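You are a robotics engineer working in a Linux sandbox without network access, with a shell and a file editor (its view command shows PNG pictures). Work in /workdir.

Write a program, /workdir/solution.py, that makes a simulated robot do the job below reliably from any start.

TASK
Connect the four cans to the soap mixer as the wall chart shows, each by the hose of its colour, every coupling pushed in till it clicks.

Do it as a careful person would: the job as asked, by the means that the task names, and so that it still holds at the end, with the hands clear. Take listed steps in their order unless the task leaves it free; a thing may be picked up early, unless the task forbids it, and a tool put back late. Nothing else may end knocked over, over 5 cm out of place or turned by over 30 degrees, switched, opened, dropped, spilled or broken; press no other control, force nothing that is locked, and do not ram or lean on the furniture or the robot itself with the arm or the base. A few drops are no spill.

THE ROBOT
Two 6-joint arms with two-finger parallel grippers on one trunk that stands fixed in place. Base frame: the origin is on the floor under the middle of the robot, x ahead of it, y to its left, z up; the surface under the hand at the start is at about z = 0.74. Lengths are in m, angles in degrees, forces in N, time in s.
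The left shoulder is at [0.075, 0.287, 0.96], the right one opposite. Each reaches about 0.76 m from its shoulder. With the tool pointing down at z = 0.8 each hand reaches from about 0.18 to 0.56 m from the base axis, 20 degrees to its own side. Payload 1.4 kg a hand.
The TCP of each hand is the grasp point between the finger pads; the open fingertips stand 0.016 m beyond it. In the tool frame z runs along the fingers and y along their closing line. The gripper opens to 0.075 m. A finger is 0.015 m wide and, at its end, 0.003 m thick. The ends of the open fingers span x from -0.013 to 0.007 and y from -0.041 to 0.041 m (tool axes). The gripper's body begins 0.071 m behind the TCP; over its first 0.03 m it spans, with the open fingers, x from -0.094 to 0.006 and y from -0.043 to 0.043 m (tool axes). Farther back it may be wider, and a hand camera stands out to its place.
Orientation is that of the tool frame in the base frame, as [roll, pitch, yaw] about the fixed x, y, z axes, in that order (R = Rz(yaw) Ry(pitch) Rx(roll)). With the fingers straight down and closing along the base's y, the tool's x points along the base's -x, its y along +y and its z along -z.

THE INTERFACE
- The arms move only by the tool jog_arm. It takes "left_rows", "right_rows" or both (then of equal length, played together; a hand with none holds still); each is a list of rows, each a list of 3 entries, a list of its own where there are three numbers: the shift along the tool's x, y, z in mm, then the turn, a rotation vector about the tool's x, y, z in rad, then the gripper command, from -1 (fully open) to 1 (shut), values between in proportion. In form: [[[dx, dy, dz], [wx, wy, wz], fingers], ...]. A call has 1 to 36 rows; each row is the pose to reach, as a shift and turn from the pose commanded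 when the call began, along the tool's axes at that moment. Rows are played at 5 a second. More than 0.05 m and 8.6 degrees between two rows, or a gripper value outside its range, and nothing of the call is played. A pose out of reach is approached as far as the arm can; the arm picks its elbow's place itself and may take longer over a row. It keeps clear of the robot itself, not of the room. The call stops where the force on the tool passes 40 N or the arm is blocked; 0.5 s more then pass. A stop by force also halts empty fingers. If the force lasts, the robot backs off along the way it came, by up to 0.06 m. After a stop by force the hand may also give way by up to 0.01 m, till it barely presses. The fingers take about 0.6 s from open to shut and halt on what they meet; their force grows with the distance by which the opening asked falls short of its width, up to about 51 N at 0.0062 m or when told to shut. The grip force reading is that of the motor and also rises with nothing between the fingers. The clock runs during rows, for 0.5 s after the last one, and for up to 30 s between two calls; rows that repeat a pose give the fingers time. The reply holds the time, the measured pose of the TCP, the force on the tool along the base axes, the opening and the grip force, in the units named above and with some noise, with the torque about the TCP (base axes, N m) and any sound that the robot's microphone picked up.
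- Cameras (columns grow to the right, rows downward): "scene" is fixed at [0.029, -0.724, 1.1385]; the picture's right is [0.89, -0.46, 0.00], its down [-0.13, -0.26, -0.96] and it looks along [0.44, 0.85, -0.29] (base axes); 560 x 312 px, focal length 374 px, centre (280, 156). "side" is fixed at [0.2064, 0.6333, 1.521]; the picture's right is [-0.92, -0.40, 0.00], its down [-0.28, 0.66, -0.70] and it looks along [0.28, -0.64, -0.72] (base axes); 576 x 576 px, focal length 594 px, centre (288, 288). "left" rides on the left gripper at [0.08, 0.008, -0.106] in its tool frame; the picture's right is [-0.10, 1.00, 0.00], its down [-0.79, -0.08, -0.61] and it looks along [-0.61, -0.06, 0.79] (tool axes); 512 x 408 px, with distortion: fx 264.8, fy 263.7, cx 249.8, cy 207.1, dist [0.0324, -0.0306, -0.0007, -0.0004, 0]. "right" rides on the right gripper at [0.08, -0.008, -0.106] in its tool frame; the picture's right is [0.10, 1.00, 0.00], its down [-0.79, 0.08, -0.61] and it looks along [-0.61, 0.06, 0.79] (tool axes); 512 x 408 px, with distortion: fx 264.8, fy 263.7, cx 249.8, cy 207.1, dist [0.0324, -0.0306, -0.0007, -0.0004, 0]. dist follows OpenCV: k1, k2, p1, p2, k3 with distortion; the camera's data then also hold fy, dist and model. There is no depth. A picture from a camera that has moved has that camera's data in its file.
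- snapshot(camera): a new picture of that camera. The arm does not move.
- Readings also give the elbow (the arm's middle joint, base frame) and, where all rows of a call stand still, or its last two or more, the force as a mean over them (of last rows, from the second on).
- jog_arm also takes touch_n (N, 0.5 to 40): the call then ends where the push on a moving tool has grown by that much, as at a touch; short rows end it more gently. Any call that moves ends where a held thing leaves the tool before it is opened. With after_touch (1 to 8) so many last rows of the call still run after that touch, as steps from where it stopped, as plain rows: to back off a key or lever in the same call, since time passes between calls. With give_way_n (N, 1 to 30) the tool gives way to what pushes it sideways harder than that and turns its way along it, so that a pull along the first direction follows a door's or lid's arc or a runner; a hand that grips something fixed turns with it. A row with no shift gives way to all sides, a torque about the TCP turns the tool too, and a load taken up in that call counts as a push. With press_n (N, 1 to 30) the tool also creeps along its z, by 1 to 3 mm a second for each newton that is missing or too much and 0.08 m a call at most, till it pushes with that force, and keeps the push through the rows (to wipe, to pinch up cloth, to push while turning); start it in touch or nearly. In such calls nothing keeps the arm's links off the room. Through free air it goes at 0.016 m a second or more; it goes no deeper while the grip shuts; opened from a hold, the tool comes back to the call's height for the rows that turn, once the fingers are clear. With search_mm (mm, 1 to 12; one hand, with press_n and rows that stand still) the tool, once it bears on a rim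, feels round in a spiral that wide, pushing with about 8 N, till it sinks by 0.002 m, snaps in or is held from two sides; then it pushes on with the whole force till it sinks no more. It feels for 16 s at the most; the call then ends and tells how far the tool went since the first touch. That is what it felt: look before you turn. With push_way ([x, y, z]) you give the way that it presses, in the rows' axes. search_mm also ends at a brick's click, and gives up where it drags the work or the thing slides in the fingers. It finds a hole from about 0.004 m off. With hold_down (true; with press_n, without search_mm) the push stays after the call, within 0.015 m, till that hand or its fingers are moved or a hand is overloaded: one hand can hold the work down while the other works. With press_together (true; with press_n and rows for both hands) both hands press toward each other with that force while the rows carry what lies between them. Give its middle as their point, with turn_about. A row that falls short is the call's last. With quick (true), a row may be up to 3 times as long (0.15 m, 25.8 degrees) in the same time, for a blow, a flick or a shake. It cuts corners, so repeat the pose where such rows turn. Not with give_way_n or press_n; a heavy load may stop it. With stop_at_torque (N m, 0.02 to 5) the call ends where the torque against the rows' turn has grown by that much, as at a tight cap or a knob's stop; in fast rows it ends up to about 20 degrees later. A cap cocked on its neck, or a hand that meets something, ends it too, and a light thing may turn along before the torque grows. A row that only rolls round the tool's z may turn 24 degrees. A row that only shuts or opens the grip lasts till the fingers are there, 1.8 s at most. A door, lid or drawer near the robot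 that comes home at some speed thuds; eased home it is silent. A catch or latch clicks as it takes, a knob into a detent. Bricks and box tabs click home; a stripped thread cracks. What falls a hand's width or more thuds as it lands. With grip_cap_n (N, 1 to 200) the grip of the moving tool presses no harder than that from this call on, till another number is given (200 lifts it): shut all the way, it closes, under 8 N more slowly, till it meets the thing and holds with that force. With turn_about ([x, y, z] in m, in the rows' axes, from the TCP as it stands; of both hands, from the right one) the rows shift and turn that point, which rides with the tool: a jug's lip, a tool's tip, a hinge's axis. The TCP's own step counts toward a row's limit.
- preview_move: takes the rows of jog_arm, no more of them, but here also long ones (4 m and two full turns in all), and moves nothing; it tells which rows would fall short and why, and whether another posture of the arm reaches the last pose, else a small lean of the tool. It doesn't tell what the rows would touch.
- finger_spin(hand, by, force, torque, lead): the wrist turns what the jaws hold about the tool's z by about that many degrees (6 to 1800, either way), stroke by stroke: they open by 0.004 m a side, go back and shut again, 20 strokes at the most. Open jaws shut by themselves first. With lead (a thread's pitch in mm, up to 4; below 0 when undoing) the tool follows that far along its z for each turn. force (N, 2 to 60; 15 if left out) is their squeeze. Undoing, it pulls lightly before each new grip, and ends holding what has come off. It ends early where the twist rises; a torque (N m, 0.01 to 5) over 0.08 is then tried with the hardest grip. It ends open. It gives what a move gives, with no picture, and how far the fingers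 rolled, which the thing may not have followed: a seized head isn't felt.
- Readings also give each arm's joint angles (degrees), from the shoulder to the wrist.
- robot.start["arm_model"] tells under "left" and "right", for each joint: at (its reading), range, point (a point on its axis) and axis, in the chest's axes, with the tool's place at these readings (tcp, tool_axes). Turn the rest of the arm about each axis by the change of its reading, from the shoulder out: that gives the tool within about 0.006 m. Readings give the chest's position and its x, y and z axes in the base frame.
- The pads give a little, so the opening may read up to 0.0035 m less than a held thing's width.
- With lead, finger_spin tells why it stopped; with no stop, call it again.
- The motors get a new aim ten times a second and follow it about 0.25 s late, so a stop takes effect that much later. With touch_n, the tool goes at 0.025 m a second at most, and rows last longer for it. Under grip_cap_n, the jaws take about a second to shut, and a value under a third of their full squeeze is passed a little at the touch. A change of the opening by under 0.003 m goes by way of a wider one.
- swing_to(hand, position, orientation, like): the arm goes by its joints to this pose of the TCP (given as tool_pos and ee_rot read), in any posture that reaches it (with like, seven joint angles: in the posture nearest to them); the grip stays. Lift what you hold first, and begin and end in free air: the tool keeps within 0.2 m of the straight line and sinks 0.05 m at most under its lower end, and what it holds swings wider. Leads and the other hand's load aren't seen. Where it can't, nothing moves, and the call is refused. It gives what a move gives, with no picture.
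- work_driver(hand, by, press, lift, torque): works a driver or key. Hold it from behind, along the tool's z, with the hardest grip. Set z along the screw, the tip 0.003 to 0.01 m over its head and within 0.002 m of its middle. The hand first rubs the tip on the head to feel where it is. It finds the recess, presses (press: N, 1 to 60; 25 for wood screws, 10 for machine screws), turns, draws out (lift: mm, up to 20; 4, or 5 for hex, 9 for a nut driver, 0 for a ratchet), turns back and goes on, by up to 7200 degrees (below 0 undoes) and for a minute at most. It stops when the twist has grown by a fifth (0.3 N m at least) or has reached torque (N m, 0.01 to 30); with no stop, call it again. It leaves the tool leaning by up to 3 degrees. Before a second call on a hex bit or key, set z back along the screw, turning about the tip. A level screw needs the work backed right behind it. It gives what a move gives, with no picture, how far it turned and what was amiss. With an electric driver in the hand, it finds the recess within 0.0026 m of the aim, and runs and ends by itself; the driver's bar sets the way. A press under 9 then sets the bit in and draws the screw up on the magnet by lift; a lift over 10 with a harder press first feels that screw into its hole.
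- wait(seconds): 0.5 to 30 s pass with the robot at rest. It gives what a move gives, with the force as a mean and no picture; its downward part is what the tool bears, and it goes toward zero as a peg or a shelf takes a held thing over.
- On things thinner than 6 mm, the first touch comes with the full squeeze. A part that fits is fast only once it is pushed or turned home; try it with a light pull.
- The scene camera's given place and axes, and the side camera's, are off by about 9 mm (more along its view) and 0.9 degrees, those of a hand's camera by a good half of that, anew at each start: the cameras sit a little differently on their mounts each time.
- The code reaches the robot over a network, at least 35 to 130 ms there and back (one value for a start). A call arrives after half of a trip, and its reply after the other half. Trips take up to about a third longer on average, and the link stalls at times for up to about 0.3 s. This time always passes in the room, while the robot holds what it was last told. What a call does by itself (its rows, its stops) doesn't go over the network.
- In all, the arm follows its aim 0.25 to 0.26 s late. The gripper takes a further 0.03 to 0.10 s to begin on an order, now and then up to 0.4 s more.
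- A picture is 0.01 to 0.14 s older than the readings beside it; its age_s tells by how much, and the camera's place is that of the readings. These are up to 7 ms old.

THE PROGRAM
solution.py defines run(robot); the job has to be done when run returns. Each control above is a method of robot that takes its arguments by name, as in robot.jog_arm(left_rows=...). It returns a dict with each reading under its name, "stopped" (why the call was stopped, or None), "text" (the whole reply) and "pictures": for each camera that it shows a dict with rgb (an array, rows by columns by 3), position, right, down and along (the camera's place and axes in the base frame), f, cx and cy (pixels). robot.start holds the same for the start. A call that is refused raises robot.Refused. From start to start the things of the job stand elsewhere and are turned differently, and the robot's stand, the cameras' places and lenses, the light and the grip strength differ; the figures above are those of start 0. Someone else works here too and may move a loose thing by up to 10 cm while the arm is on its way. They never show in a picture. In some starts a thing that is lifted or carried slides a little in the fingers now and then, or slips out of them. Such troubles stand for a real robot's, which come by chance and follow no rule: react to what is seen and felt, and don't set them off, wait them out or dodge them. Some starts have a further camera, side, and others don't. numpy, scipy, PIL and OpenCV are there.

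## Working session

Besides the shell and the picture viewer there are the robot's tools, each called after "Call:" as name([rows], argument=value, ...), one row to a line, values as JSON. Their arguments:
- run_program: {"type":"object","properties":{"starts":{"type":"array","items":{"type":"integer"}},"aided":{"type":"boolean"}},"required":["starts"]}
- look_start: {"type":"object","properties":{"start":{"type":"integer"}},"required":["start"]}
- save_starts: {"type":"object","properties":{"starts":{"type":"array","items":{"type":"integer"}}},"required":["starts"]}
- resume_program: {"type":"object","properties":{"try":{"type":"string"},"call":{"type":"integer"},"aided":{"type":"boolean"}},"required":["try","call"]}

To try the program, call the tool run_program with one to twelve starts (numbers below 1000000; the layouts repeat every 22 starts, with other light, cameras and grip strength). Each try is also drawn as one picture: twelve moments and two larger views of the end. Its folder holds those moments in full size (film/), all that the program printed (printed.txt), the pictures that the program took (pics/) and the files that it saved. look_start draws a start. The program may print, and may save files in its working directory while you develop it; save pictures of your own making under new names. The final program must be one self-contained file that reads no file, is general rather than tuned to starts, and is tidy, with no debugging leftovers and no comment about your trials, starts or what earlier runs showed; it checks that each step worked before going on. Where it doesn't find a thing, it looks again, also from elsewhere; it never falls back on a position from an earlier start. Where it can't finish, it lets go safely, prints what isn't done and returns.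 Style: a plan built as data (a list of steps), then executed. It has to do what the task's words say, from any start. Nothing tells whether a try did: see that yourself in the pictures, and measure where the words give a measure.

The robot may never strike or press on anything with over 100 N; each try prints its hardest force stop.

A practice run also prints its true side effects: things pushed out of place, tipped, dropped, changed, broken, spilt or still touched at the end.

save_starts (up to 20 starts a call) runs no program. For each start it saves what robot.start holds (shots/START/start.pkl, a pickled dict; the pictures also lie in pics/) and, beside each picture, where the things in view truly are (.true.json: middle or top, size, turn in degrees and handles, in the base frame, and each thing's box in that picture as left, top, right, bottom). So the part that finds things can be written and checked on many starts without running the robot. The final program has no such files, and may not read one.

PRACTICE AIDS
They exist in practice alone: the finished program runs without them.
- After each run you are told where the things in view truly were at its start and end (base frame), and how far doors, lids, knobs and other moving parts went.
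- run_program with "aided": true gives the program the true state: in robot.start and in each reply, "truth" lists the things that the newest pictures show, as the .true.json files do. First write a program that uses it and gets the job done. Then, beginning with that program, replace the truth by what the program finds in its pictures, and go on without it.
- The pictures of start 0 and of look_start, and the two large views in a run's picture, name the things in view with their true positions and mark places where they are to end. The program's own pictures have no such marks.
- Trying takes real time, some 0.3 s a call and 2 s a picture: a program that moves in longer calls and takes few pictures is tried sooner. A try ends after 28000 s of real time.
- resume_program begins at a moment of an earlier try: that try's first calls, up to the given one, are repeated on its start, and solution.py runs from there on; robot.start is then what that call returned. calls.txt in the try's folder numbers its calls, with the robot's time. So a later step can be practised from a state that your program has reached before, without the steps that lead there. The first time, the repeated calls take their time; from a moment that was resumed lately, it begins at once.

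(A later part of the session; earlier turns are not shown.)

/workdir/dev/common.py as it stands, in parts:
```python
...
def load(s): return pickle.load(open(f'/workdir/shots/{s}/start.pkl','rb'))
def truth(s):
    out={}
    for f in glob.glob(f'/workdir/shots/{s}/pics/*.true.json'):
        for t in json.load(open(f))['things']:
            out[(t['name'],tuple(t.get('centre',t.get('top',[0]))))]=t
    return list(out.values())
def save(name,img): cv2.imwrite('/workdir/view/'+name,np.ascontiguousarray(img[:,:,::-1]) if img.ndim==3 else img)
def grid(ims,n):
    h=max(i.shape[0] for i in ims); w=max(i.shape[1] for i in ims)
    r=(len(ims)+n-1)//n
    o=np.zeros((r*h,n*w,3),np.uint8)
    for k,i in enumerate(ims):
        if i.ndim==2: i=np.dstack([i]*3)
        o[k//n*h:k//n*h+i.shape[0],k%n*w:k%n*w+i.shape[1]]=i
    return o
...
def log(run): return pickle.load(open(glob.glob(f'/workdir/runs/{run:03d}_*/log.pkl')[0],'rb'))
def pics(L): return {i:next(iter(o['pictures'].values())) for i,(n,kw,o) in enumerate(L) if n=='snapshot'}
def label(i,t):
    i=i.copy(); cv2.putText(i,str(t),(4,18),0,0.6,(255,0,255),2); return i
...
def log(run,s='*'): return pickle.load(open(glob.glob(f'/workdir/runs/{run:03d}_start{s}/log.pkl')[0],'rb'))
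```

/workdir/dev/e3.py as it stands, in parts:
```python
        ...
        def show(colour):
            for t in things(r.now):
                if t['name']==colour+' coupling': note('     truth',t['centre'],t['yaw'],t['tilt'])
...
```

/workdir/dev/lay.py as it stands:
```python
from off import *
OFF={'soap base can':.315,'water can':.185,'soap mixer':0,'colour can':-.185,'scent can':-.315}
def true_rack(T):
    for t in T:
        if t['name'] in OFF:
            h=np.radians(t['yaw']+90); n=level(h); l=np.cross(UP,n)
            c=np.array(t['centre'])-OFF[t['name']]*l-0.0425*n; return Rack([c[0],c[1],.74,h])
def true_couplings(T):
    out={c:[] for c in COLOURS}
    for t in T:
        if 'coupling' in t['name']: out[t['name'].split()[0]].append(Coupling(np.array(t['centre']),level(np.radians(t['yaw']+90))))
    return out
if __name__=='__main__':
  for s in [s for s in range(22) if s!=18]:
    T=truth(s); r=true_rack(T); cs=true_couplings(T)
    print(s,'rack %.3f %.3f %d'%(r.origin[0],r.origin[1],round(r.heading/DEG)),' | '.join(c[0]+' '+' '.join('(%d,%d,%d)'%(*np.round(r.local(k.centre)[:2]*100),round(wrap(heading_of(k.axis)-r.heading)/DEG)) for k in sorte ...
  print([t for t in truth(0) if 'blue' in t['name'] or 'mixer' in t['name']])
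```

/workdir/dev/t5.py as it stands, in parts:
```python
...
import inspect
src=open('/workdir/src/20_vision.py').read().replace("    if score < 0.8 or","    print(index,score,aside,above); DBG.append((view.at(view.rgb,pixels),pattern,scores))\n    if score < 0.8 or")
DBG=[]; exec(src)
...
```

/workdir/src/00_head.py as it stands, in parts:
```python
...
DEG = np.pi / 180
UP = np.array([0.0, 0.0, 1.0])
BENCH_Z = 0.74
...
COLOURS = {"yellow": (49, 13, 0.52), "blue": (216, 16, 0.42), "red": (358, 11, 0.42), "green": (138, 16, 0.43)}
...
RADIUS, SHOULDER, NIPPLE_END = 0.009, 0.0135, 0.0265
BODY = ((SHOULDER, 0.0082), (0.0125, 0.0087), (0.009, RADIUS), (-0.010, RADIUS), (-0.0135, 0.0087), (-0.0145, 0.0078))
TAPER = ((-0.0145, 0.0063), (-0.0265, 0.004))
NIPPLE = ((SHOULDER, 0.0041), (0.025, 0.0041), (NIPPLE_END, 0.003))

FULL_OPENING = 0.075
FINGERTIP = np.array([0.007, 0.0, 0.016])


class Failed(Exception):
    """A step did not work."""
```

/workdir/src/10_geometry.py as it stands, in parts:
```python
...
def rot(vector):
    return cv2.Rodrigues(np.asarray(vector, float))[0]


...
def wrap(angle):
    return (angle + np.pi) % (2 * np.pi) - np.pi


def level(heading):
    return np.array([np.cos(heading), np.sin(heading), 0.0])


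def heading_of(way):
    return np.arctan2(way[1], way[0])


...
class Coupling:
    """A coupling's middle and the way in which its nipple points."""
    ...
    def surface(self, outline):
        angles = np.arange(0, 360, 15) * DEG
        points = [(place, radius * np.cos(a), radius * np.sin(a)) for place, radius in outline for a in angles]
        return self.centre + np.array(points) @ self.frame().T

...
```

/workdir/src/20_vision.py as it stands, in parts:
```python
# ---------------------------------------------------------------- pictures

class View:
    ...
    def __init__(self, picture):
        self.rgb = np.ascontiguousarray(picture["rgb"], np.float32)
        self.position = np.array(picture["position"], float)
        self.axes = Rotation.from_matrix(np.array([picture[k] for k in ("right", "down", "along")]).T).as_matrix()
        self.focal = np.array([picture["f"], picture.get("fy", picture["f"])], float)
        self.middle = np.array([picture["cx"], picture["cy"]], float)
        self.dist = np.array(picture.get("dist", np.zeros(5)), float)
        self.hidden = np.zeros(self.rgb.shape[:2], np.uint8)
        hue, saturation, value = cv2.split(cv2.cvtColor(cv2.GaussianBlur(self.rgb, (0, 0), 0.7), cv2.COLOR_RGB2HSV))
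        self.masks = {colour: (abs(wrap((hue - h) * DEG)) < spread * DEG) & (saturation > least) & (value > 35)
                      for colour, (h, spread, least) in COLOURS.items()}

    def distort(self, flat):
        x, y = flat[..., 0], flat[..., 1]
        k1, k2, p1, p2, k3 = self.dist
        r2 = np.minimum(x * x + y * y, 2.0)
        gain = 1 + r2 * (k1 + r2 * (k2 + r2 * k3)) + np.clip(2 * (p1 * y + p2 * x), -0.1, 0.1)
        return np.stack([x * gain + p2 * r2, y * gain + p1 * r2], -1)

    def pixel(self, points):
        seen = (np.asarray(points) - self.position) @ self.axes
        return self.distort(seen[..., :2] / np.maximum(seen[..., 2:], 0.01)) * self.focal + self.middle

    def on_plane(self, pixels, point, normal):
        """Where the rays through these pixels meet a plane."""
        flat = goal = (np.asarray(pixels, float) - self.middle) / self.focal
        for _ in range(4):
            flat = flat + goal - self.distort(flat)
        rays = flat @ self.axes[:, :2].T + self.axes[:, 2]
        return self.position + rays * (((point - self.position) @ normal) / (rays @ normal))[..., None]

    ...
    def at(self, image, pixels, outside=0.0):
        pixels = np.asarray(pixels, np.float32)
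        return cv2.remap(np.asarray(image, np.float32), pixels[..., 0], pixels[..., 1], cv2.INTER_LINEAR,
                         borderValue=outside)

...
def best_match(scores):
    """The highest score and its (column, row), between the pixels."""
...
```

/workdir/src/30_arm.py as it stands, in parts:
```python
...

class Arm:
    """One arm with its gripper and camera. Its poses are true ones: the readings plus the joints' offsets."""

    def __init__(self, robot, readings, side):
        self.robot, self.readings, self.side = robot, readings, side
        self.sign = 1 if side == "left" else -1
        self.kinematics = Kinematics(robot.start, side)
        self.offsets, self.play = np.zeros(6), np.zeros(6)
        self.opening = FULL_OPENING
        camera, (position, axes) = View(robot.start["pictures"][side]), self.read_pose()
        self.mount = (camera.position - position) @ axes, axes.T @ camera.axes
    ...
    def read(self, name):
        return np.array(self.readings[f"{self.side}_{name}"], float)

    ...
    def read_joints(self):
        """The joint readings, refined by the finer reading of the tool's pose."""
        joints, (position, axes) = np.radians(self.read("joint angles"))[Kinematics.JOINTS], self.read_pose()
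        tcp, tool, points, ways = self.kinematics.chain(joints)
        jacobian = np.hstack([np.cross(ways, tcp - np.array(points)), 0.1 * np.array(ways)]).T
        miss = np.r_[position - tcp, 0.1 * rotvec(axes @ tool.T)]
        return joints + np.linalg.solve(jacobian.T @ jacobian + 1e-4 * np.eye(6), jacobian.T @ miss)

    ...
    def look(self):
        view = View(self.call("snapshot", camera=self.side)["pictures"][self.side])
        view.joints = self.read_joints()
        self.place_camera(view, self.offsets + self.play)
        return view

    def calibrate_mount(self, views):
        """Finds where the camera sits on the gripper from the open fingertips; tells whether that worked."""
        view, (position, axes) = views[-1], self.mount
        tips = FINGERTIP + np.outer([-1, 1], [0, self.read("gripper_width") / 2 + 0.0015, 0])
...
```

Call:
run_program(starts=[0], aided=true)

```text
start 0: the program ran to its end; ended at 136 s after 109 calls; force stops 0; side effects: none; picture: runs/006_start0/film.png
truly, at the start (base frame, m): yellow hose middle [0.36, -0.02, 0.744]; yellow coupling middle [0.35, 0.236, 0.749], turned 2.0 degrees; yellow coupling middle [0.369, -0.277, 0.749], turned -178.0 degrees; blue hose middle [0.495, 0.059, 0.744]; blue coupling middle [0.489, 0.315, 0.749], turned 1.0 degrees; blue coupling middle [0.501, -0.198, 0.749], turned -179.0 degrees; red hose middle [0.321, 0.04, 0.744]; red coupling middle [0.31, 0.297, 0.749], turned 2.0 degrees; red coupling middle [0.333, -0.216, 0.749], turned -177.0 degrees; green hose middle [0.407, 0.089, 0.744]; green coupling middle [0.419, 0.346, 0.749], turned -3.0 degrees; green coupling middle [0.395, -0.167, 0.749], turned 177.0 degrees; colour can middle [0.587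, -0.19, 0.83], turned -90.0 degrees; water can middle [0.587, 0.18, 0.83], turned -90.0 degrees; soap mixer middle [0.588, -0.005, 0.826], turned -90.0 degrees; scent can middle [0.587, -0.32, 0.83], turned -90.0 degrees
truly, at the end (base frame, m): yellow hose middle [0.359, -0.02, 0.744]; yellow coupling middle [0.351, 0.237, 0.749], turned 2.0 degrees; yellow coupling middle [0.369, -0.276, 0.749], turned -178.0 degrees; blue hose middle [0.495, 0.059, 0.744]; blue coupling middle [0.489, 0.315, 0.749], turned 1.0 degrees; blue coupling middle [0.501, -0.198, 0.749], turned -179.0 degrees; red hose middle [0.321, 0.04, 0.744]; red coupling middle [0.311, 0.297, 0.749], turned 2.0 degrees; red coupling middle [0.334, -0.216, 0.749], turned -176.0 degrees; green hose middle [0.392, -0.137, 0.747]; green coupling middle [0.38, 0.112, 0.749], turned -6.0 degrees; green coupling middle [0.505, -0.357, 0.749], turned -134.0 degrees; scent can middle [0.588, -0.32, 0.83], turned -90.0 degrees; colour can middle [0.587, -0.19, 0.83], turned -90.0 degrees; yoke middle [0.445, -0.465, 0.755], turned -90.0 degrees; mould side middle [0.455, -0.515, 0.768], turned 180.0 degrees
Traceback (most recent call last):
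  File "solution.py", line 559, in run
    pick(R_,now('green')[0],'green',0); lay(R_,C(.42,0,0),'green'); letgo(R_,'green')
    ~~~~^^^^^^^^^^^^^^^^^^^^^^^^^^^^^^
  File "solution.py", line 529, in pick
    p,R=gp(c,tilt); note('margin',a.kinematics.margin(a.kinematics.inverse((p,R)))/DEG)
                                  ~~~~~~~~~~~~~~~~~~~^^^^^^^^^^^^^^^^^^^^^^^^^^^^^
  File "solution.py", line 138, in margin
    return np.minimum(joints - self.limits[:, 0], self.limits[:, 1] - joints).min()
                      ~~~~~~~^~~~~~~~~~~~~~~~~~~
TypeError: unsupported operand type(s) for -: 'NoneType' and 'float'
```

```bash
cd /workdir; grep '^\[' runs/006_start0/notes.txt | sed -n '5p;10p'; sed -n '/#29/,$p' runs/006_start0/notes.txt | cut -c1-230 | grep -v 'snapshot' | sed 's/right//g; s/mean force//' | awk '!(/truth/ && $0==last2) {print} /truth/{last2=last; last=$0}'; cd dev; python3 -c "
from common import *
L=log(6); P=pics(L); print(list(P))
ids=list(P)[13:]; ids=[ids[k] for k in (1,4,7,8,13,19,22,24,26,28,30,-1)]
save('a.png',grid([label(P[i]['rgb'][::-1,::-1].copy() if P[i]['rgb'].shape[0]==408 else P[i]['rgb'][80:488,:512],i) for i in ids],4))
"
```

```text
[1, 2, 3, 5] [ 1.2652 -3.25    2.018  -1.8073  2.0125  0.3221]
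[6, 2, 4, 5] [ 0.4572 -0.1841 -0.2033  0.5695  1.3083  0.181 ]
margin 9.644141787803036
  #30  18 [-41.3 164.3 155.5] g0.04  t= 61.1 [0.3943, -0.1612, 0.8696] F [-3.9, -0.5, 0.4] w 0.0359 0.0 [-179.6, -1.7, 87.4]  
  #32  4 [-3.7  1.8 52.7] g0.04  t= 62.7 [0.3962, -0.1633, 0.8179] F [-1.6, -0.7, 2.5] w 0.0359 0.1 [-179.8, -1.4, 86.7]  
  #34  4 [-1.2 -0.6 41.1] g0.04  t= 64.2 [0.3956, -0.1634, 0.7764] F [-0.6, -0.2, 2.5] w 0.0359 0.1 [-179.8, -1.4, 86.7]  
  #36  11 [-0.8 -0.2 27.5] g0.04 {'touch_n': 7} t= 66.9 [0.3966, -0.1635, 0.757] F [4.5, 1.0, 1.1] w 0.0359 0.1 [-179.7, -1.5, 86.6] stopped in row 9 ( hand): the force on the tool changed by as much as was asked 
pose [ 0.3964 -0.1645  0.7576] [ 0.3951 -0.1645  0.7575]
  #38  4 [0. 0. 0.] g1.00  t= 68.7 [0.3968, -0.1634, 0.7568] F [-1.3, -0.4, 1.4] w 0.0168 51.2 [-179.7, -1.4, 86.3]  {'_': [-1.2, -0.68, 1.79]}
     truth [0.419, 0.346, 0.749] -3.0 90
     truth [0.398, -0.167, 0.749] 176.0 90
  #40  5 [  2.1   0.  -79.8] g1.00  t= 70.5 [0.3959, -0.1639, 0.8368] F [6.2, 0.3, -1.8] w 0.0168 50.5 [-179.6, -1.2, 86.4]  
     truth [0.417, 0.333, 0.749] -1.0 90
     truth [0.396, -0.168, 0.828] 176.0 90
pose [ 0.3953 -0.1651  0.8376]
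  #42  17 [-85.4   7.6  29.4] g1.00  t= 74.7 [0.3985, -0.2489, 0.8064] F [-4.2, 0.5, 1.5] w 0.0168 51.1 [179.1, 0.0, 179.3]  
  #43  3 [ 0.7 -0.6 30.8] g1.00  t= 76.0 [0.3982, -0.2502, 0.7759] F [-5.5, 0.2, 1.2] w 0.0168 51.4 [178.8, 0.1, 179.8]  
  #44  11 [ 0.6  0.6 28.2] g1.00 {'touch_n': 7} t= 78.6 [0.396, -0.2483, 0.7554] F [3.4, 0.2, 1.6] w 0.0168 51.0 [178.6, -0.4, 180.0] stopped in row 10 ( hand): the force on the tool changed by as much as was asked 
     truth [0.397, 0.199, 0.749] -10.0 90
     truth [0.398, -0.249, 0.749] -91.0 89
LAID
  #46  4 [0. 0. 0.] g-0.07  t= 80.8 [0.3954, -0.2485, 0.7566] F [-2.8, -0.1, 0.5] w 0.0398 0.2 [178.6, -0.7, 179.9]  {'_': [-2.92, -0.21, 0.99]}
  #47  5 [  0.5   2.  -79.8] g-0.07  t= 82.5 [0.3975, -0.2485, 0.8325] F [1.5, 1.2, -1.0] w 0.0398 0.0 [178.4, -0.1, 179.9]  
     truth [0.398, 0.199, 0.749] -10.0 90
     truth [0.402, -0.256, 0.752] -111.0 78
margin 25.240121556878943
  #50  10 [ 10.5   0.5 -36.1] g0.04  t= 85.4 [0.3853, -0.2489, 0.8701] F [3.6, 0.5, -0.4] w 0.0355 0.1 [179.1, 44.3, 159.5]  
  #52  4 [34.9 -0.3 37.7] g0.04  t= 87.0 [0.3873, -0.2508, 0.8193] F [-0.8, 1.4, 3.1] w 0.0355 0.0 [178.8, 44.6, 158.4]  
  #54  4 [29.3  0.6 27.8] g0.04  t= 88.6 [0.3874, -0.2479, 0.7793] F [-0.2, 0.2, 3.1] w 0.0355 0.0 [178.8, 44.4, 158.6]  
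  #56  11 [20.2 -2.  19.8] g0.04 {'touch_n': 7} t= 91.6 [0.3934, -0.2476, 0.756] F [1.3, -0.6, 4.0] w 0.0355 0.1 [177.4, 46.3, 157.2]  
pose [ 0.3936 -0.2484  0.7575] [ 0.3866 -0.2501  0.7605]
  #58  4 [0. 0. 0.] g1.00  t= 93.3 [0.3912, -0.2482, 0.7548] F [0.0, 0.0, 4.0] w 0.0168 50.9 [177.9, 45.9, 157.5]  {'_': [-0.17, -0.52, 3.75]}
     truth [0.406, -0.255, 0.751] -111.0 80
  #60  5 [-57.5   2.3 -55.2] g1.00  t= 95.1 [0.3893, -0.2488, 0.8303] F [0.5, -0.6, -3.4] w 0.0168 51.0 [179.1, 44.8, 158.3]  
     truth [0.397, 0.199, 0.749] -10.0 90
     truth [0.403, -0.256, 0.825] -111.0 79
pose [ 0.3891 -0.2498  0.8322]
  #62  5 [-42.1 -57.5  23.3] g1.00  t= 96.9 [0.4099, -0.3189, 0.8406] F [-0.1, 0.3, -2.8] w 0.0168 51.0 [178.5, 44.9, 179.3]  
  #64  6 [-7.  -2.1 80.2] g1.00  t= 98.9 [0.4717, -0.3182, 0.7907] F [-3.7, 0.2, 2.4] w 0.0168 51.2 [178.7, 45.0, -179.9]  
     truth [0.381, 0.118, 0.749] -11.0 90
     truth [0.486, -0.318, 0.784] -89.0 78
  #66  2 [-12.5  -2.   15.4] g1.00  t= 100.1 [0.4932, -0.3191, 0.7902] F [-3.3, 0.6, 3.0] w 0.0168 50.9 [179.2, 46.2, -179.7]  
  #67  2 [ 2.3 -0.7 -0.2] g1.00  t= 101.2 [0.4917, -0.3202, 0.7886] F [-4.3, 0.5, 1.2] w 0.0168 51.2 [179.0, 45.3, 179.9]  
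     truth [0.381, 0.116, 0.749] -11.0 90
     truth [0.506, -0.319, 0.782] -90.0 78
  #69  2 [-12.7   0.5  -7.1] g1.00  t= 102.4 [0.4943, -0.3203, 0.8] F [0.5, 0.4, -3.4] w 0.0168 51.4 [179.0, 44.9, 180.0]  
  #70  2 [-2.7  0.5 -0.9] g1.00  t= 103.6 [0.4967, -0.32, 0.8032] F [-3.8, -0.3, -0.1] w 0.0168 51.4 [178.7, 45.2, 179.5]  
     truth [0.381, 0.114, 0.749] -9.0 90
     truth [0.512, -0.319, 0.796] -90.0 78
corr [ 0.002 -0.001 -0.001]
  #72  2 [-0.7 -1.1  2.1] g1.00  t= 104.8 [0.499, -0.3218, 0.8034] F [-4.3, -0.1, 0.7] w 0.0168 51.1 [178.6, 45.3, 179.3]  
  #73  2 [1.1 0.8 0.6] g1.00  t= 105.9 [0.4986, -0.3209, 0.8028] F [-0.7, 0.0, 2.7] w 0.0168 50.9 [178.6, 45.2, 179.4]  
     truth [0.38, 0.113, 0.749] -8.0 90
     truth [0.513, -0.32, 0.796] -90.0 78
  #75  3 [-1.4 -0.   1.4] g1.00  t= 107.3 [0.4999, -0.3206, 0.8025] F [-3.6, -0.2, 1.7] w 0.0168 50.7 [178.6, 45.2, 179.4]  {'_': [-4.64, 0.21, 1.76]}
  #76  3 [-1.4 -0.   1.4] g1.00  t= 108.6 [0.5026, -0.3208, 0.8035] F [-4.2, 0.5, 1.0] w 0.0168 51.0 [178.7, 45.4, 179.5]  {'_': [-4.44, -0.12, 1.28]}
     truth [0.38, 0.112, 0.749] -7.0 90
     truth [0.517, -0.32, 0.796] -90.0 78
  #78  3 [-1.4 -0.   1.4] g1.00  t= 110.1 [0.5044, -0.3209, 0.8033] F [-4.5, 0.0, 0.8] w 0.0168 50.8 [178.7, 45.4, 179.4]  {'_': [-4.79, 0.55, 1.27]}
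  #79  3 [-1.4 -0.   1.4] g1.00  t= 111.3 [0.5045, -0.3204, 0.8024] F [-5.1, 0.3, 2.0] w 0.0168 50.8 [178.6, 45.0, 179.5]  {'_': [-5.58, 0.39, 1.82]}
     truth [0.519, -0.32, 0.795] -90.0 78
  #81  3 [-1.4 -0.   1.4] g1.00  t= 112.7 [0.5046, -0.3205, 0.801] F [-6.0, 0.0, 1.4] w 0.0168 51.8 [178.6, 44.5, 179.4]  {'_': [-6.49, 0.05, 2.09]}
  #82  3 [-1.4 -0.   1.4] g1.00  t= 114.0 [0.5049, -0.3202, 0.7996] F [-6.6, 0.2, 2.9] w 0.0168 50.9 [178.5, 43.9, 179.4]  {'_': [-7.37, -0.05, 2.48]}
     truth [0.519, -0.32, 0.792] -89.0 77
  #84  3 [-1.4 -0.   1.4] g1.00  t= 115.3 [0.5049, -0.3198, 0.7977] F [-6.7, -0.9, 1.9] w 0.0168 50.6 [178.5, 43.4, 179.4]  {'_': [-8.15, 0.13, 2.22]}
  #85  3 [-1.4 -0.   1.4] g1.00  t= 116.6 [0.5054, -0.3201, 0.7964] F [-8.0, 0.7, 1.5] w 0.0168 51.0 [178.5, 42.9, 179.4]  {'_': [-8.37, 0.15, 2.24]}
     truth [0.519, -0.32, 0.788] -89.0 76
  #87  3 [-1.5 -0.   1.4] g1.00  t= 118.0 [0.5056, -0.3204, 0.796] F [-8.2, 0.3, 2.6] w 0.0168 50.8 [178.5, 42.4, 179.4]  {'_': [-9.51, 0.15, 2.09]}
  #88  3 [-1.5 -0.   1.4] g1.00  t= 119.2 [0.5053, -0.3202, 0.7951] F [-9.9, 0.7, 3.1] w 0.0168 50.9 [178.4, 42.1, 179.3]  {'_': [-9.77, 0.29, 2.17]}
     truth [0.519, -0.32, 0.787] -89.0 75
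  #90  3 [-1.5 -0.   1.3] g1.00  t= 120.6 [0.5058, -0.3199, 0.7941] F [-9.4, 0.0, 2.2] w 0.0168 50.7 [178.4, 41.8, 179.4]  {'_': [-10.0, 0.17, 2.36]}
  #91  3 [-1.5 -0.   1.3] g1.00  t= 121.8 [0.5059, -0.3198, 0.7927] F [-10.0, 0.0, 2.6] w 0.0168 51.3 [178.4, 41.2, 179.4]  {'_': [-10.42, -0.05, 2.57]}
     truth [0.519, -0.32, 0.784] -89.0 74
  #93  3 [-1.5 -0.   1.3] g1.00  t= 123.2 [0.5064, -0.3197, 0.7923] F [-10.9, -0.7, 1.8] w 0.0168 51.7 [178.4, 40.6, 179.4]  {'_': [-11.52, -0.04, 2.67]}
  #94  3 [-1.5 -0.   1.3] g1.00  t= 124.5 [0.5066, -0.32, 0.7908] F [-10.9, 0.5, 2.9] w 0.0168 51.3 [178.3, 40.2, 179.3]  {'_': [-11.63, 0.42, 3.11]}
     truth [0.381, 0.112, 0.749] -7.0 90
     truth [0.519, -0.32, 0.782] -89.0 73
  #96  3 [-1.5 -0.   1.3] g1.00  t= 125.9 [0.5068, -0.3199, 0.7897] F [-10.9, 0.2, 1.6] w 0.0168 51.0 [178.3, 39.6, 179.3]  {'_': [-11.81, 0.09, 1.67]}
  #97  3 [-1.5 -0.   1.3] g1.00  t= 127.1 [0.508, -0.3197, 0.7889] F [-16.7, 0.2, 3.6] w 0.0168 51.1 [178.3, 39.4, 179.3]  {'_': [-18.01, 0.23, 3.75]}
     truth [0.52, -0.32, 0.78] -88.0 72
  #102  12 [ 7.7  0.1 -6.4] g1.00 {'touch_n': 12} t= 130.7 [0.5069, -0.3198, 0.7918] F [3.3, -1.6, -2.7] w 0.0168 51.4 [178.5, 41.3, 179.5]  
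     truth [0.52, -0.32, 0.782] -89.0 74
  #104  4 [0. 0. 0.] g0.20  t= 132.5 [0.5172, -0.3199, 0.7983] F [2.5, -0.6, -3.0] w 0.0296 0.0 [178.7, 44.2, 179.7]  {'_': [2.17, -0.65, -3.06]}
     truth [0.38, 0.112, 0.749] -6.0 90
     truth [0.504, -0.357, 0.749] -134.0 90
  #106  4 [-20.8   0.8 -35.5] g0.20  t= 134.1 [0.5108, -0.3197, 0.8417] F [2.4, -0.5, -2.3] w 0.0296 0.0 [178.8, 45.3, 179.7]  
  #107  6 [-15.1   2.2 -98.6] g0.20  t= 136.0 [0.4513, -0.3206, 0.923] F [3.3, 0.4, -1.4] w 0.0296 0.1 [178.8, 45.3, 179.3]  
     truth [0.505, -0.357, 0.749] -134.0 90
[4, 6, 8, 10, 12, 14, 17, 19, 21, 23, 25, 27, 29, 31, 33, 35, 37, 39, 41, 45, 48, 49, 51, 53, 55, 57, 59, 61, 63, 65, 68, 71, 74, 77, 80, 83, 86, 89, 92, 95, 98, 99, 100, 101, 103, 105, 108, 109]
```

View /workdir/view/a.png

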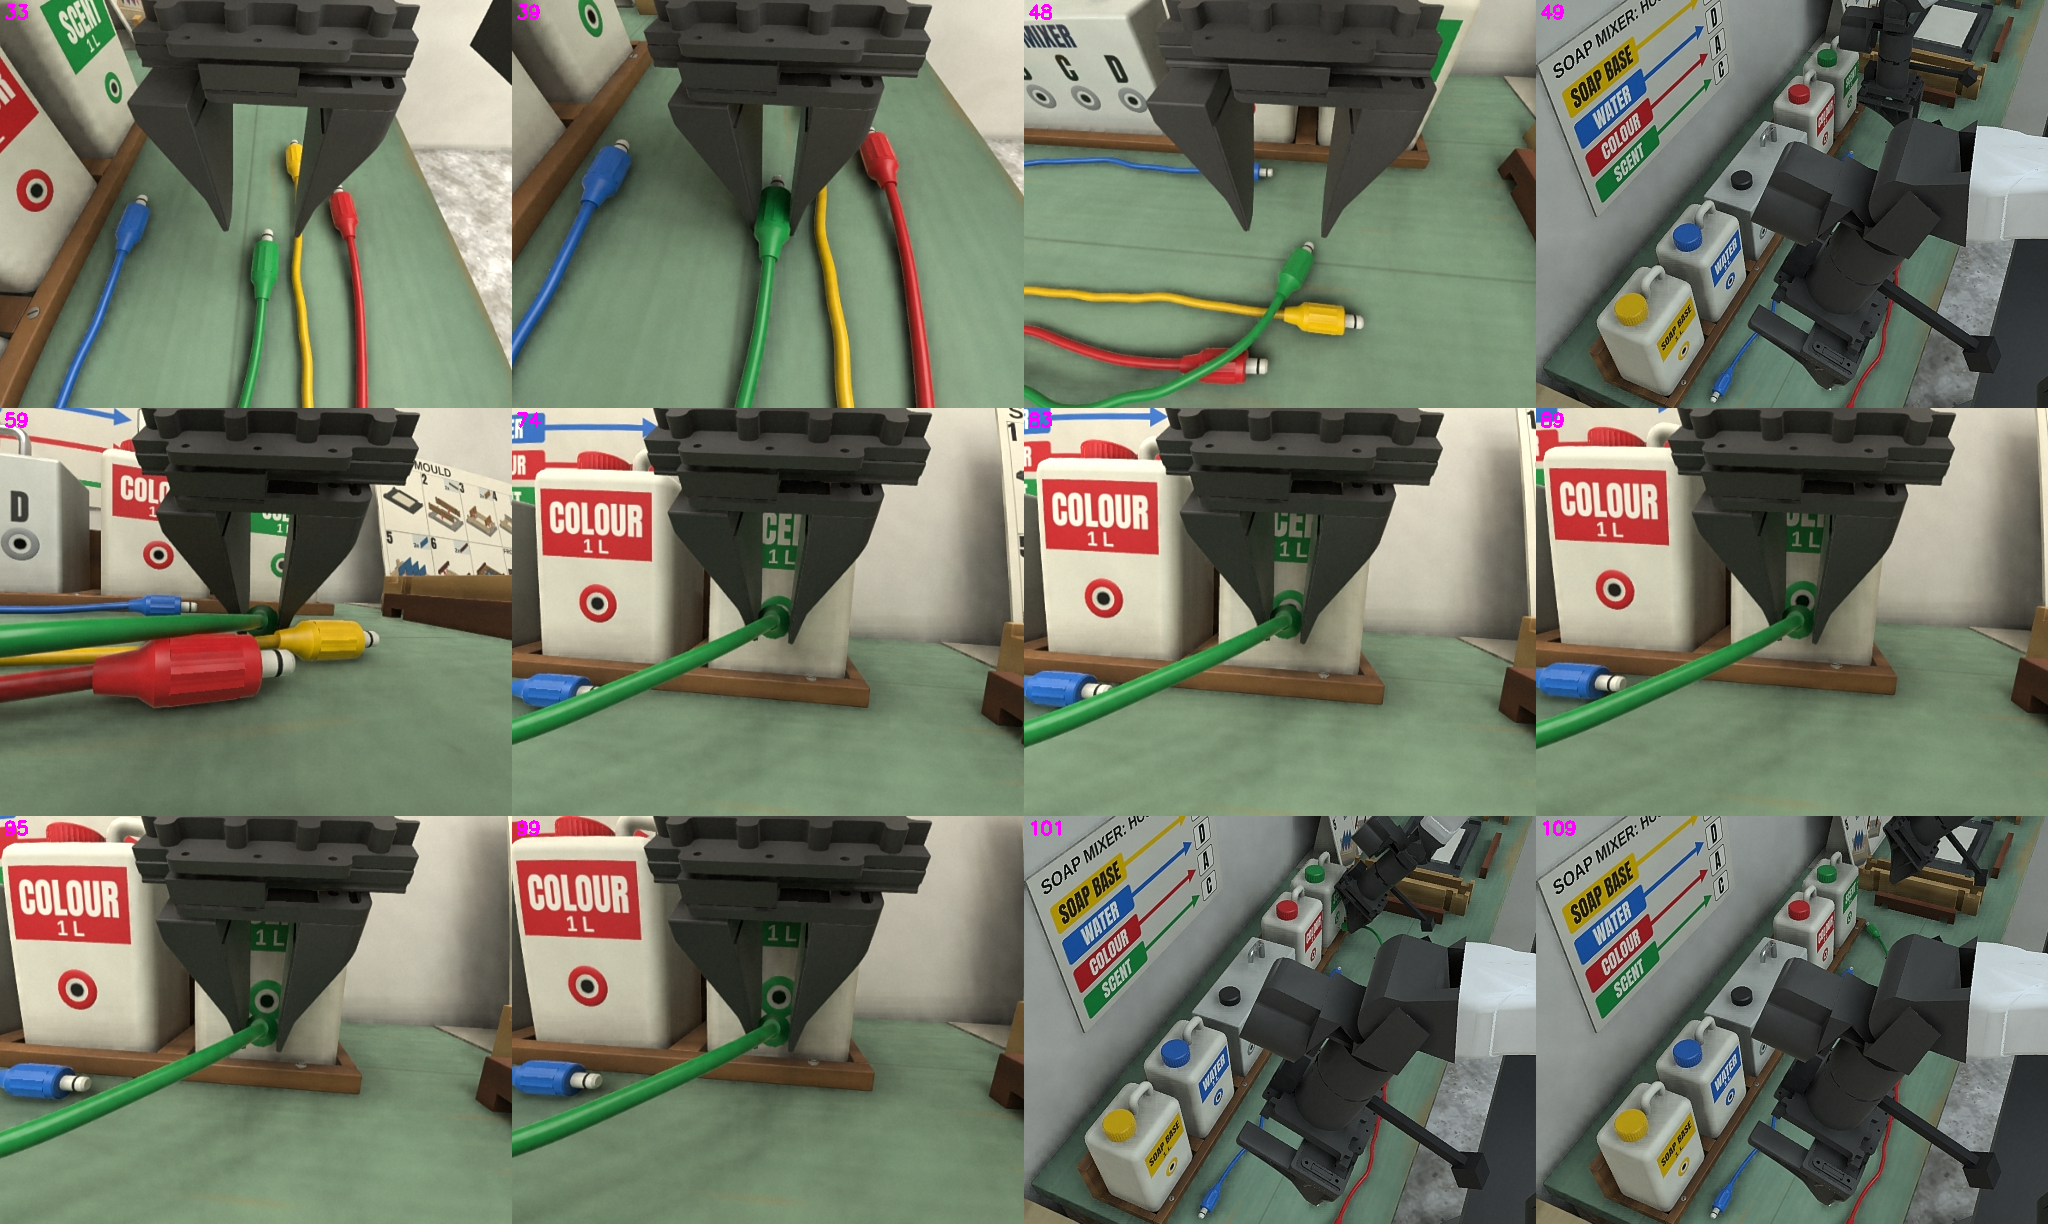

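```bash
cd /workdir; cat > src/22_couplings.py <<'E'
def outline_in(view, coupling, part):
    """The outline of a part of a coupling as pixels and as the points on it that they show."""
    points = coupling.surface(part)
    pixels = view.pixel(points)
    corners = cv2.convexHull(np.float32(pixels), returnPoints=False)[:, 0]
    return pixels[corners], points[corners]


def match_coupling(view, colour, point):
    """The level coupling near that point that fits the picture best, after its score (1 at best)."""
    scale, middle = view.scale(point), np.round(view.pixel(point))
    half, reach = int(0.05 * scale), int(0.014 * scale) + 1
    span = np.arange(-half - reach, half + reach + 1)
    pixels = middle + np.dstack(np.meshgrid(span, span))
    own = view.at(view.masks[colour], pixels)
    covered = view.at(view.hidden | view.other_hoses(colour), pixels, 1.0)
    evidence, metal = np.maximum(own, 0.4 * covered), view.at(view.metal, pixels)
    brush = cv2.getStructuringElement(cv2.MORPH_ELLIPSE, (2 * int(0.004 * scale) + 3,) * 2)
    matches = []
    for heading in np.arange(0, 360, 10) * DEG:
        parts = np.zeros((4, 2 * half + 1, 2 * half + 1), np.float32)
        for canvas, part in zip(parts, (BODY, TAPER, HOSE_END, NIPPLE)):
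            corners = outline_in(view, Coupling(point, level(heading)), part)[0] - middle + half
            cv2.fillConvexPoly(canvas, np.int32(corners * 16), 1.0, shift=4)
        inside, solid = parts[:3].max(0), parts[:2].max(0)
        around, nipple = cv2.dilate(parts[[0, 1, 3]].max(0), brush) * (1 - inside), parts[3] * (1 - solid)
        scores = cv2.matchTemplate(evidence, inside / inside.sum() - 1.5 * around / around.sum(), cv2.TM_CCORR)
        scores += 0.3 * cv2.matchTemplate(metal, nipple / max(nipple.sum(), parts[3].sum() / 2), cv2.TM_CCORR)
        matches.append((*best_match(scores), heading))
    score, place, heading = max(matches, key=lambda match: match[0])
    return score / 1.3, Coupling(view.on_plane(view.pixel(point) + place - reach, point, UP), level(heading))


def find_couplings(view, colour, possible):
    """The couplings of that colour near the bench, at places that are possible, the likeliest first."""
    mask = np.uint8(view.masks[colour])
    bridged = cv2.morphologyEx(mask, cv2.MORPH_CLOSE, np.ones((13, 13))) & view.other_hoses(colour)
    thickness = cv2.distanceTransform(cv2.morphologyEx(mask | bridged, cv2.MORPH_CLOSE, np.ones((3, 3))), cv2.DIST_L2, 5)
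    rows, columns = np.nonzero((thickness > 2) & (thickness >= cv2.dilate(thickness, np.ones((7, 7)))))
    points = view.on_plane(np.column_stack([columns, rows]), (BENCH_Z + RADIUS) * UP, UP)
    radii = thickness[rows, columns] / view.scale(points)
    tried, found = [], []
    for k in np.argsort(abs(radii - RADIUS)):
        if 0.0052 < radii[k] < 0.016 and possible(points[k]) and len(tried) < 8:
            if all(np.linalg.norm(points[k] - point) > 0.015 for point in tried):
                tried.append(points[k])
                found.append(match_coupling(view, colour, points[k]))
    couplings = []
    for score, coupling in sorted(found, key=lambda match: -match[0]):
        if score > 0.5 and all(np.linalg.norm(coupling.centre - other.centre) > 0.03 for other in couplings):
            couplings.append(coupling)
            coupling.score = score
    return couplings


def find_edges(view, colour, coupling, reach):
    """Points on a coupling's outline, their normals in the picture, the edges seen there and the share seen."""
    outlines = [outline_in(view, coupling, part) for part in (BODY, TAPER, NIPPLE, HOSE_END)]
    points, normals = [], []
    for k, (pixels, corners) in enumerate(outlines[:2]):
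        sides = np.roll(pixels, -1, 0) - pixels
        lengths = np.linalg.norm(sides, axis=1)
        ends = np.cumsum(lengths)
        for run in np.arange(0, ends[-1], 0.0015 * view.scale(coupling.centre)):
            n = np.searchsorted(ends, run)
            share = 1 - (ends[n] - run) / lengths[n]
            place = tuple(pixels[n] + share * sides[n])
            if all(cv2.pointPolygonTest(np.float32(o), place, True) < -1.5 for j, (o, _) in enumerate(outlines) if j != k):
                points.append(corners[n] + share * (corners[(n + 1) % len(corners)] - corners[n]))
                normals.append([sides[n, 1], -sides[n, 0]] / lengths[n])
    points, normals = np.reshape(points, (-1, 3)), np.reshape(normals, (-1, 2))
    if not len(points):
        return points, normals, normals, 0.0
    step, side = 0.25, 8
    offsets = np.arange(-reach - 4, reach + 4.01, step)
    lines = view.pixel(points)[:, None] + offsets[:, None] * normals[:, None]
    colours, tint = view.at(view.rgb, lines), view.at(view.tint(colour), lines)
    own, covered = view.at(view.masks[colour], lines), view.at(view.hidden, lines, 1.0)
    places = np.arange(2 * side, len(offsets) - 2 * side)
    drop = (tint[:, places - 5] - tint[:, places + 5]) * own[:, places - side] * (1 - covered[:, places])
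    best = places[(drop * (1 - 0.4 * (offsets[places] / reach) ** 2)).argmax(1)]
    rows = np.arange(len(points))[:, None]
    across = colours[rows, best[:, None] + np.arange(-side, side + 1)]
    change = np.linalg.norm(across[:, 4:] - across[:, :-4], axis=2) ** 4
    offset = offsets[best] + step * change @ np.arange(2 - side, side - 1) / (change.sum(1) + 1e-9)
    seen = drop.max(1) > 0.12
    return points[seen], normals[seen], (view.pixel(points) + offset[:, None] * normals)[seen], seen.mean()


def fit_coupling(views, colour, guess, spread, reach=0.004):
    """Fits a coupling's outline to the views. Returns it and the share of its outline that the last view bears out.

    spread tells how far it may differ from the guess: along, across, up, in heading and in pitch.
    Earlier views may be out of place a little against the last one.
    """
    frame = guess.frame()
    scales = np.r_[spread, np.full(3 * len(views) - 3, 0.0015)]

    def unpack(scaled):
        values = scaled * scales
        axis = frame @ rot([0, -values[4], values[3]])[:, 0]
        shifts = np.r_[values[5:], 0, 0, 0].reshape(-1, 3)
        return [Coupling(guess.centre + frame @ values[:3] + shift, axis) for shift in shifts]

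    def misses(scaled):
        return [((view.pixel(c.centre + local @ c.frame().T) - seen) * normals).sum(1)
                for view, c, (local, normals, seen) in zip(views, unpack(scaled), edges)]

    scaled = np.zeros(len(scales))
    for narrowing in (1.0, 0.7, 0.4, 0.25, 0.25):
        edges = []
        for view, coupling in zip(views, unpack(scaled)):
            width = max(1.5, narrowing * reach * view.scale(coupling.centre))
            points, normals, seen, share = find_edges(view, colour, coupling, width)
            edges.append(((points - coupling.centre) @ coupling.frame(), normals, seen))
        for _ in range(2):
            weights = 1.4 / np.sqrt(1 + (np.concatenate(misses(scaled)) / (0.35 * width)) ** 2)
            scaled = least_squares(lambda s: np.r_[s, weights * np.concatenate(misses(s))], scaled, method="lm",
                                   max_nfev=3 * len(scaled)).x
    last = misses(scaled)[-1]
    return unpack(scaled)[-1], share * np.mean(abs(last) < 1.0) if len(last) else 0.0


E
python3 - <<'E'
s=open('src/00_head.py').read()
s=s.replace("NIPPLE = ((SH","HOSE_END = ((-0.0265, 0.0028), (-0.04, 0.0028))\nNIPPLE = ((SH")
s=s.replace("FINGERTIP = np.array([0.007, 0.0, 0.016])\n","""FINGERTIP = np.array([0.007, 0.0, 0.016])
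# A finger's outline as (x, z) in the tool frame and its thickness there.
FINGER = np.array([(7, 16, 3), (-3, 16, 3), (-20, -3, 5), (-40, -24, 9), (-60, -37, 14), (-78, -42, 16),
                   (-94, -46, 18), (7, -12, 7), (7, -50, 23), (7, -66, 23)]) / 1000
""")
open('src/00_head.py','w').write(s)
s=open('src/20_vision.py').read()
s=s.replace('''                      for colour, (h, spread, least) in COLOURS.items()}
''','''                      for colour, (h, spread, least) in COLOURS.items()}
        self.hue, self.saturation = hue, saturation * value / (value + 12)
        grey = self.rgb.min(2)
        self.metal = np.clip(4 * (grey / (cv2.medianBlur(np.uint8(grey), 31) + 5.0) - 1.1), 0, 1) * (saturation < 0.35)

    def tint(self, colour):
        hue, spread, _ = COLOURS[colour]
        return self.saturation * np.clip(2 - abs(wrap((self.hue - hue) * DEG)) / (1.5 * spread * DEG), 0, 1)

    def other_hoses(self, colour):
        others = np.any([mask for name, mask in self.masks.items() if name != colour], 0)
        return cv2.dilate(np.uint8(others), np.ones((3, 3)))
''')
open('src/20_vision.py','w').write(s)
s=open('src/30_arm.py').read()
s=s.replace('''        view.joints = self.read_joints()
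''','''        view.joints = self.read_joints()
        view.position, view.axes = self.mount
        for finger in finger_points(self.read("gripper_width")):
            for part in (finger[finger[:, 2] > -0.025], finger[finger[:, 2] < -0.011]):
                cv2.fillConvexPoly(view.hidden, cv2.convexHull(np.int32(np.round(view.pixel(part)))), 1)
        cv2.fillConvexPoly(view.hidden, cv2.convexHull(np.int32(view.pixel(PALM))), 1)
''')
s=s.replace('''

class Arm:''','''PALM = np.array(list(itertools.product((0.007, -0.094), (-0.045, 0.045), (-0.056, -0.1))))


def finger_points(opening):
    """The corners of both fingers in the tool frame."""
    x, z, thickness = FINGER.T
    finger = np.vstack([np.column_stack([x, opening / 2 + outer * thickness, z]) for outer in (0, 1)])
    return finger, finger * [1, -1, 1]


class Arm:''',1)
open('src/30_arm.py','w').write(s)
E
cat > dev/t_find.py <<'E'
from lay import *
import sys
class Start:
    def __init__(s,st): s.start=st
    def snapshot(s,camera): return {'pictures':s.start['pictures']}
def draw(v,cs,im=None,k=1,col=(255,0,255)):
    im=up(np.uint8(v.rgb),k) if im is None else im
    for c in cs:
        for part in (BODY,TAPER,NIPPLE): cv2.polylines(im,[np.int32(((outline_in(v,c,part)[0]+.5)*k-.5)*16)],True,col,1,cv2.LINE_AA,4)
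    return im
def crop(v,c,cs=None,k=5,h=32):
    im=draw(v,[c] if cs is None else cs,k=k); p=np.int32(np.clip(v.pixel(c.centre),0,[511,407]))*k; im=cv2.copyMakeBorder(im,h*k,h*k,h*k,h*k,0)
    return im[p[1]:p[1]+2*h*k,p[0]:p[0]+2*h*k][::-1,::-1].copy()
if __name__=='__main__':
    E=[]; bad=[]; n=0; t=time.time()
    for s in range(40):
        st=load(s); T=truth(s); rack=true_rack(T); cs=true_couplings(T)
        if rack is None: continue
        for h in ('left','right'):
            a=Arm(Start(st),dict(st),h); v=a.look()
            for col in COLOURS:
                F=find_couplings(v,col,lambda p:-.4<rack.local(p)[0]<0 and abs(rack.local(p)[1])<.5)
                for f in F:
                    g,q=fit_coupling([v],col,f,[.005,.005,.002,.2,.05])
                    c=min(cs[col],key=lambda c:np.linalg.norm(c.centre-f.centre)); d=np.linalg.norm(c.centre-f.centre); dh=wrap(heading_of(g.axis)-heading_of(c.axis))/DEG
                    if d>.05 or abs(dh)>12: bad.append(label(crop(v,g),'F%d %s %.2f %.2f %d'%(s,col[0],f.score,q,dh)))
                    else: E.append((f.score,q,dh,list(COLOURS).index(col)))
                for c in cs[col]:
                    px=v.pixel(c.centre)
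                    if 40<px[0]<470 and 30<px[1]<150 and not any(np.linalg.norm(c.centre-f.centre)<.05 for f in F): bad.append(label(crop(v,c,[]),'M%d %s'%(s,col[0])))
    E=np.array(E); print(len(E),len(bad),time.time()-t)
    for k in range(4): print(np.percentile(E[E[:,3]==k,:3],[2,10,50,90,98],axis=0).T)
    save('a.png',grid(bad[:24],6))
E
cd dev; python3 t_find.py
```

```text
389 19 71.37233710289001
[[ 0.6081  0.685   0.7669  0.8316  0.856 ]
 [ 0.8     1.      1.      1.      1.    ]
 [-5.1829 -3.9619  0.3096  4.0853  6.0333]]
[[ 0.5864  0.6725  0.7841  0.8499  0.8864]
 [ 0.8213  0.9781  1.      1.      1.    ]
 [-6.0464 -4.2465  0.1527  3.9722  5.9464]]
[[ 0.5675  0.6821  0.7697  0.8446  0.8572]
 [ 0.8095  0.9621  1.      1.      1.    ]
 [-5.1168 -4.0251  0.4641  3.7992  5.281 ]]
[[ 0.601   0.6697  0.7567  0.8277  0.8411]
 [ 0.863   0.9587  1.      1.      1.    ]
 [-5.8307 -4.3894  0.1844  4.1475  6.3576]]
```

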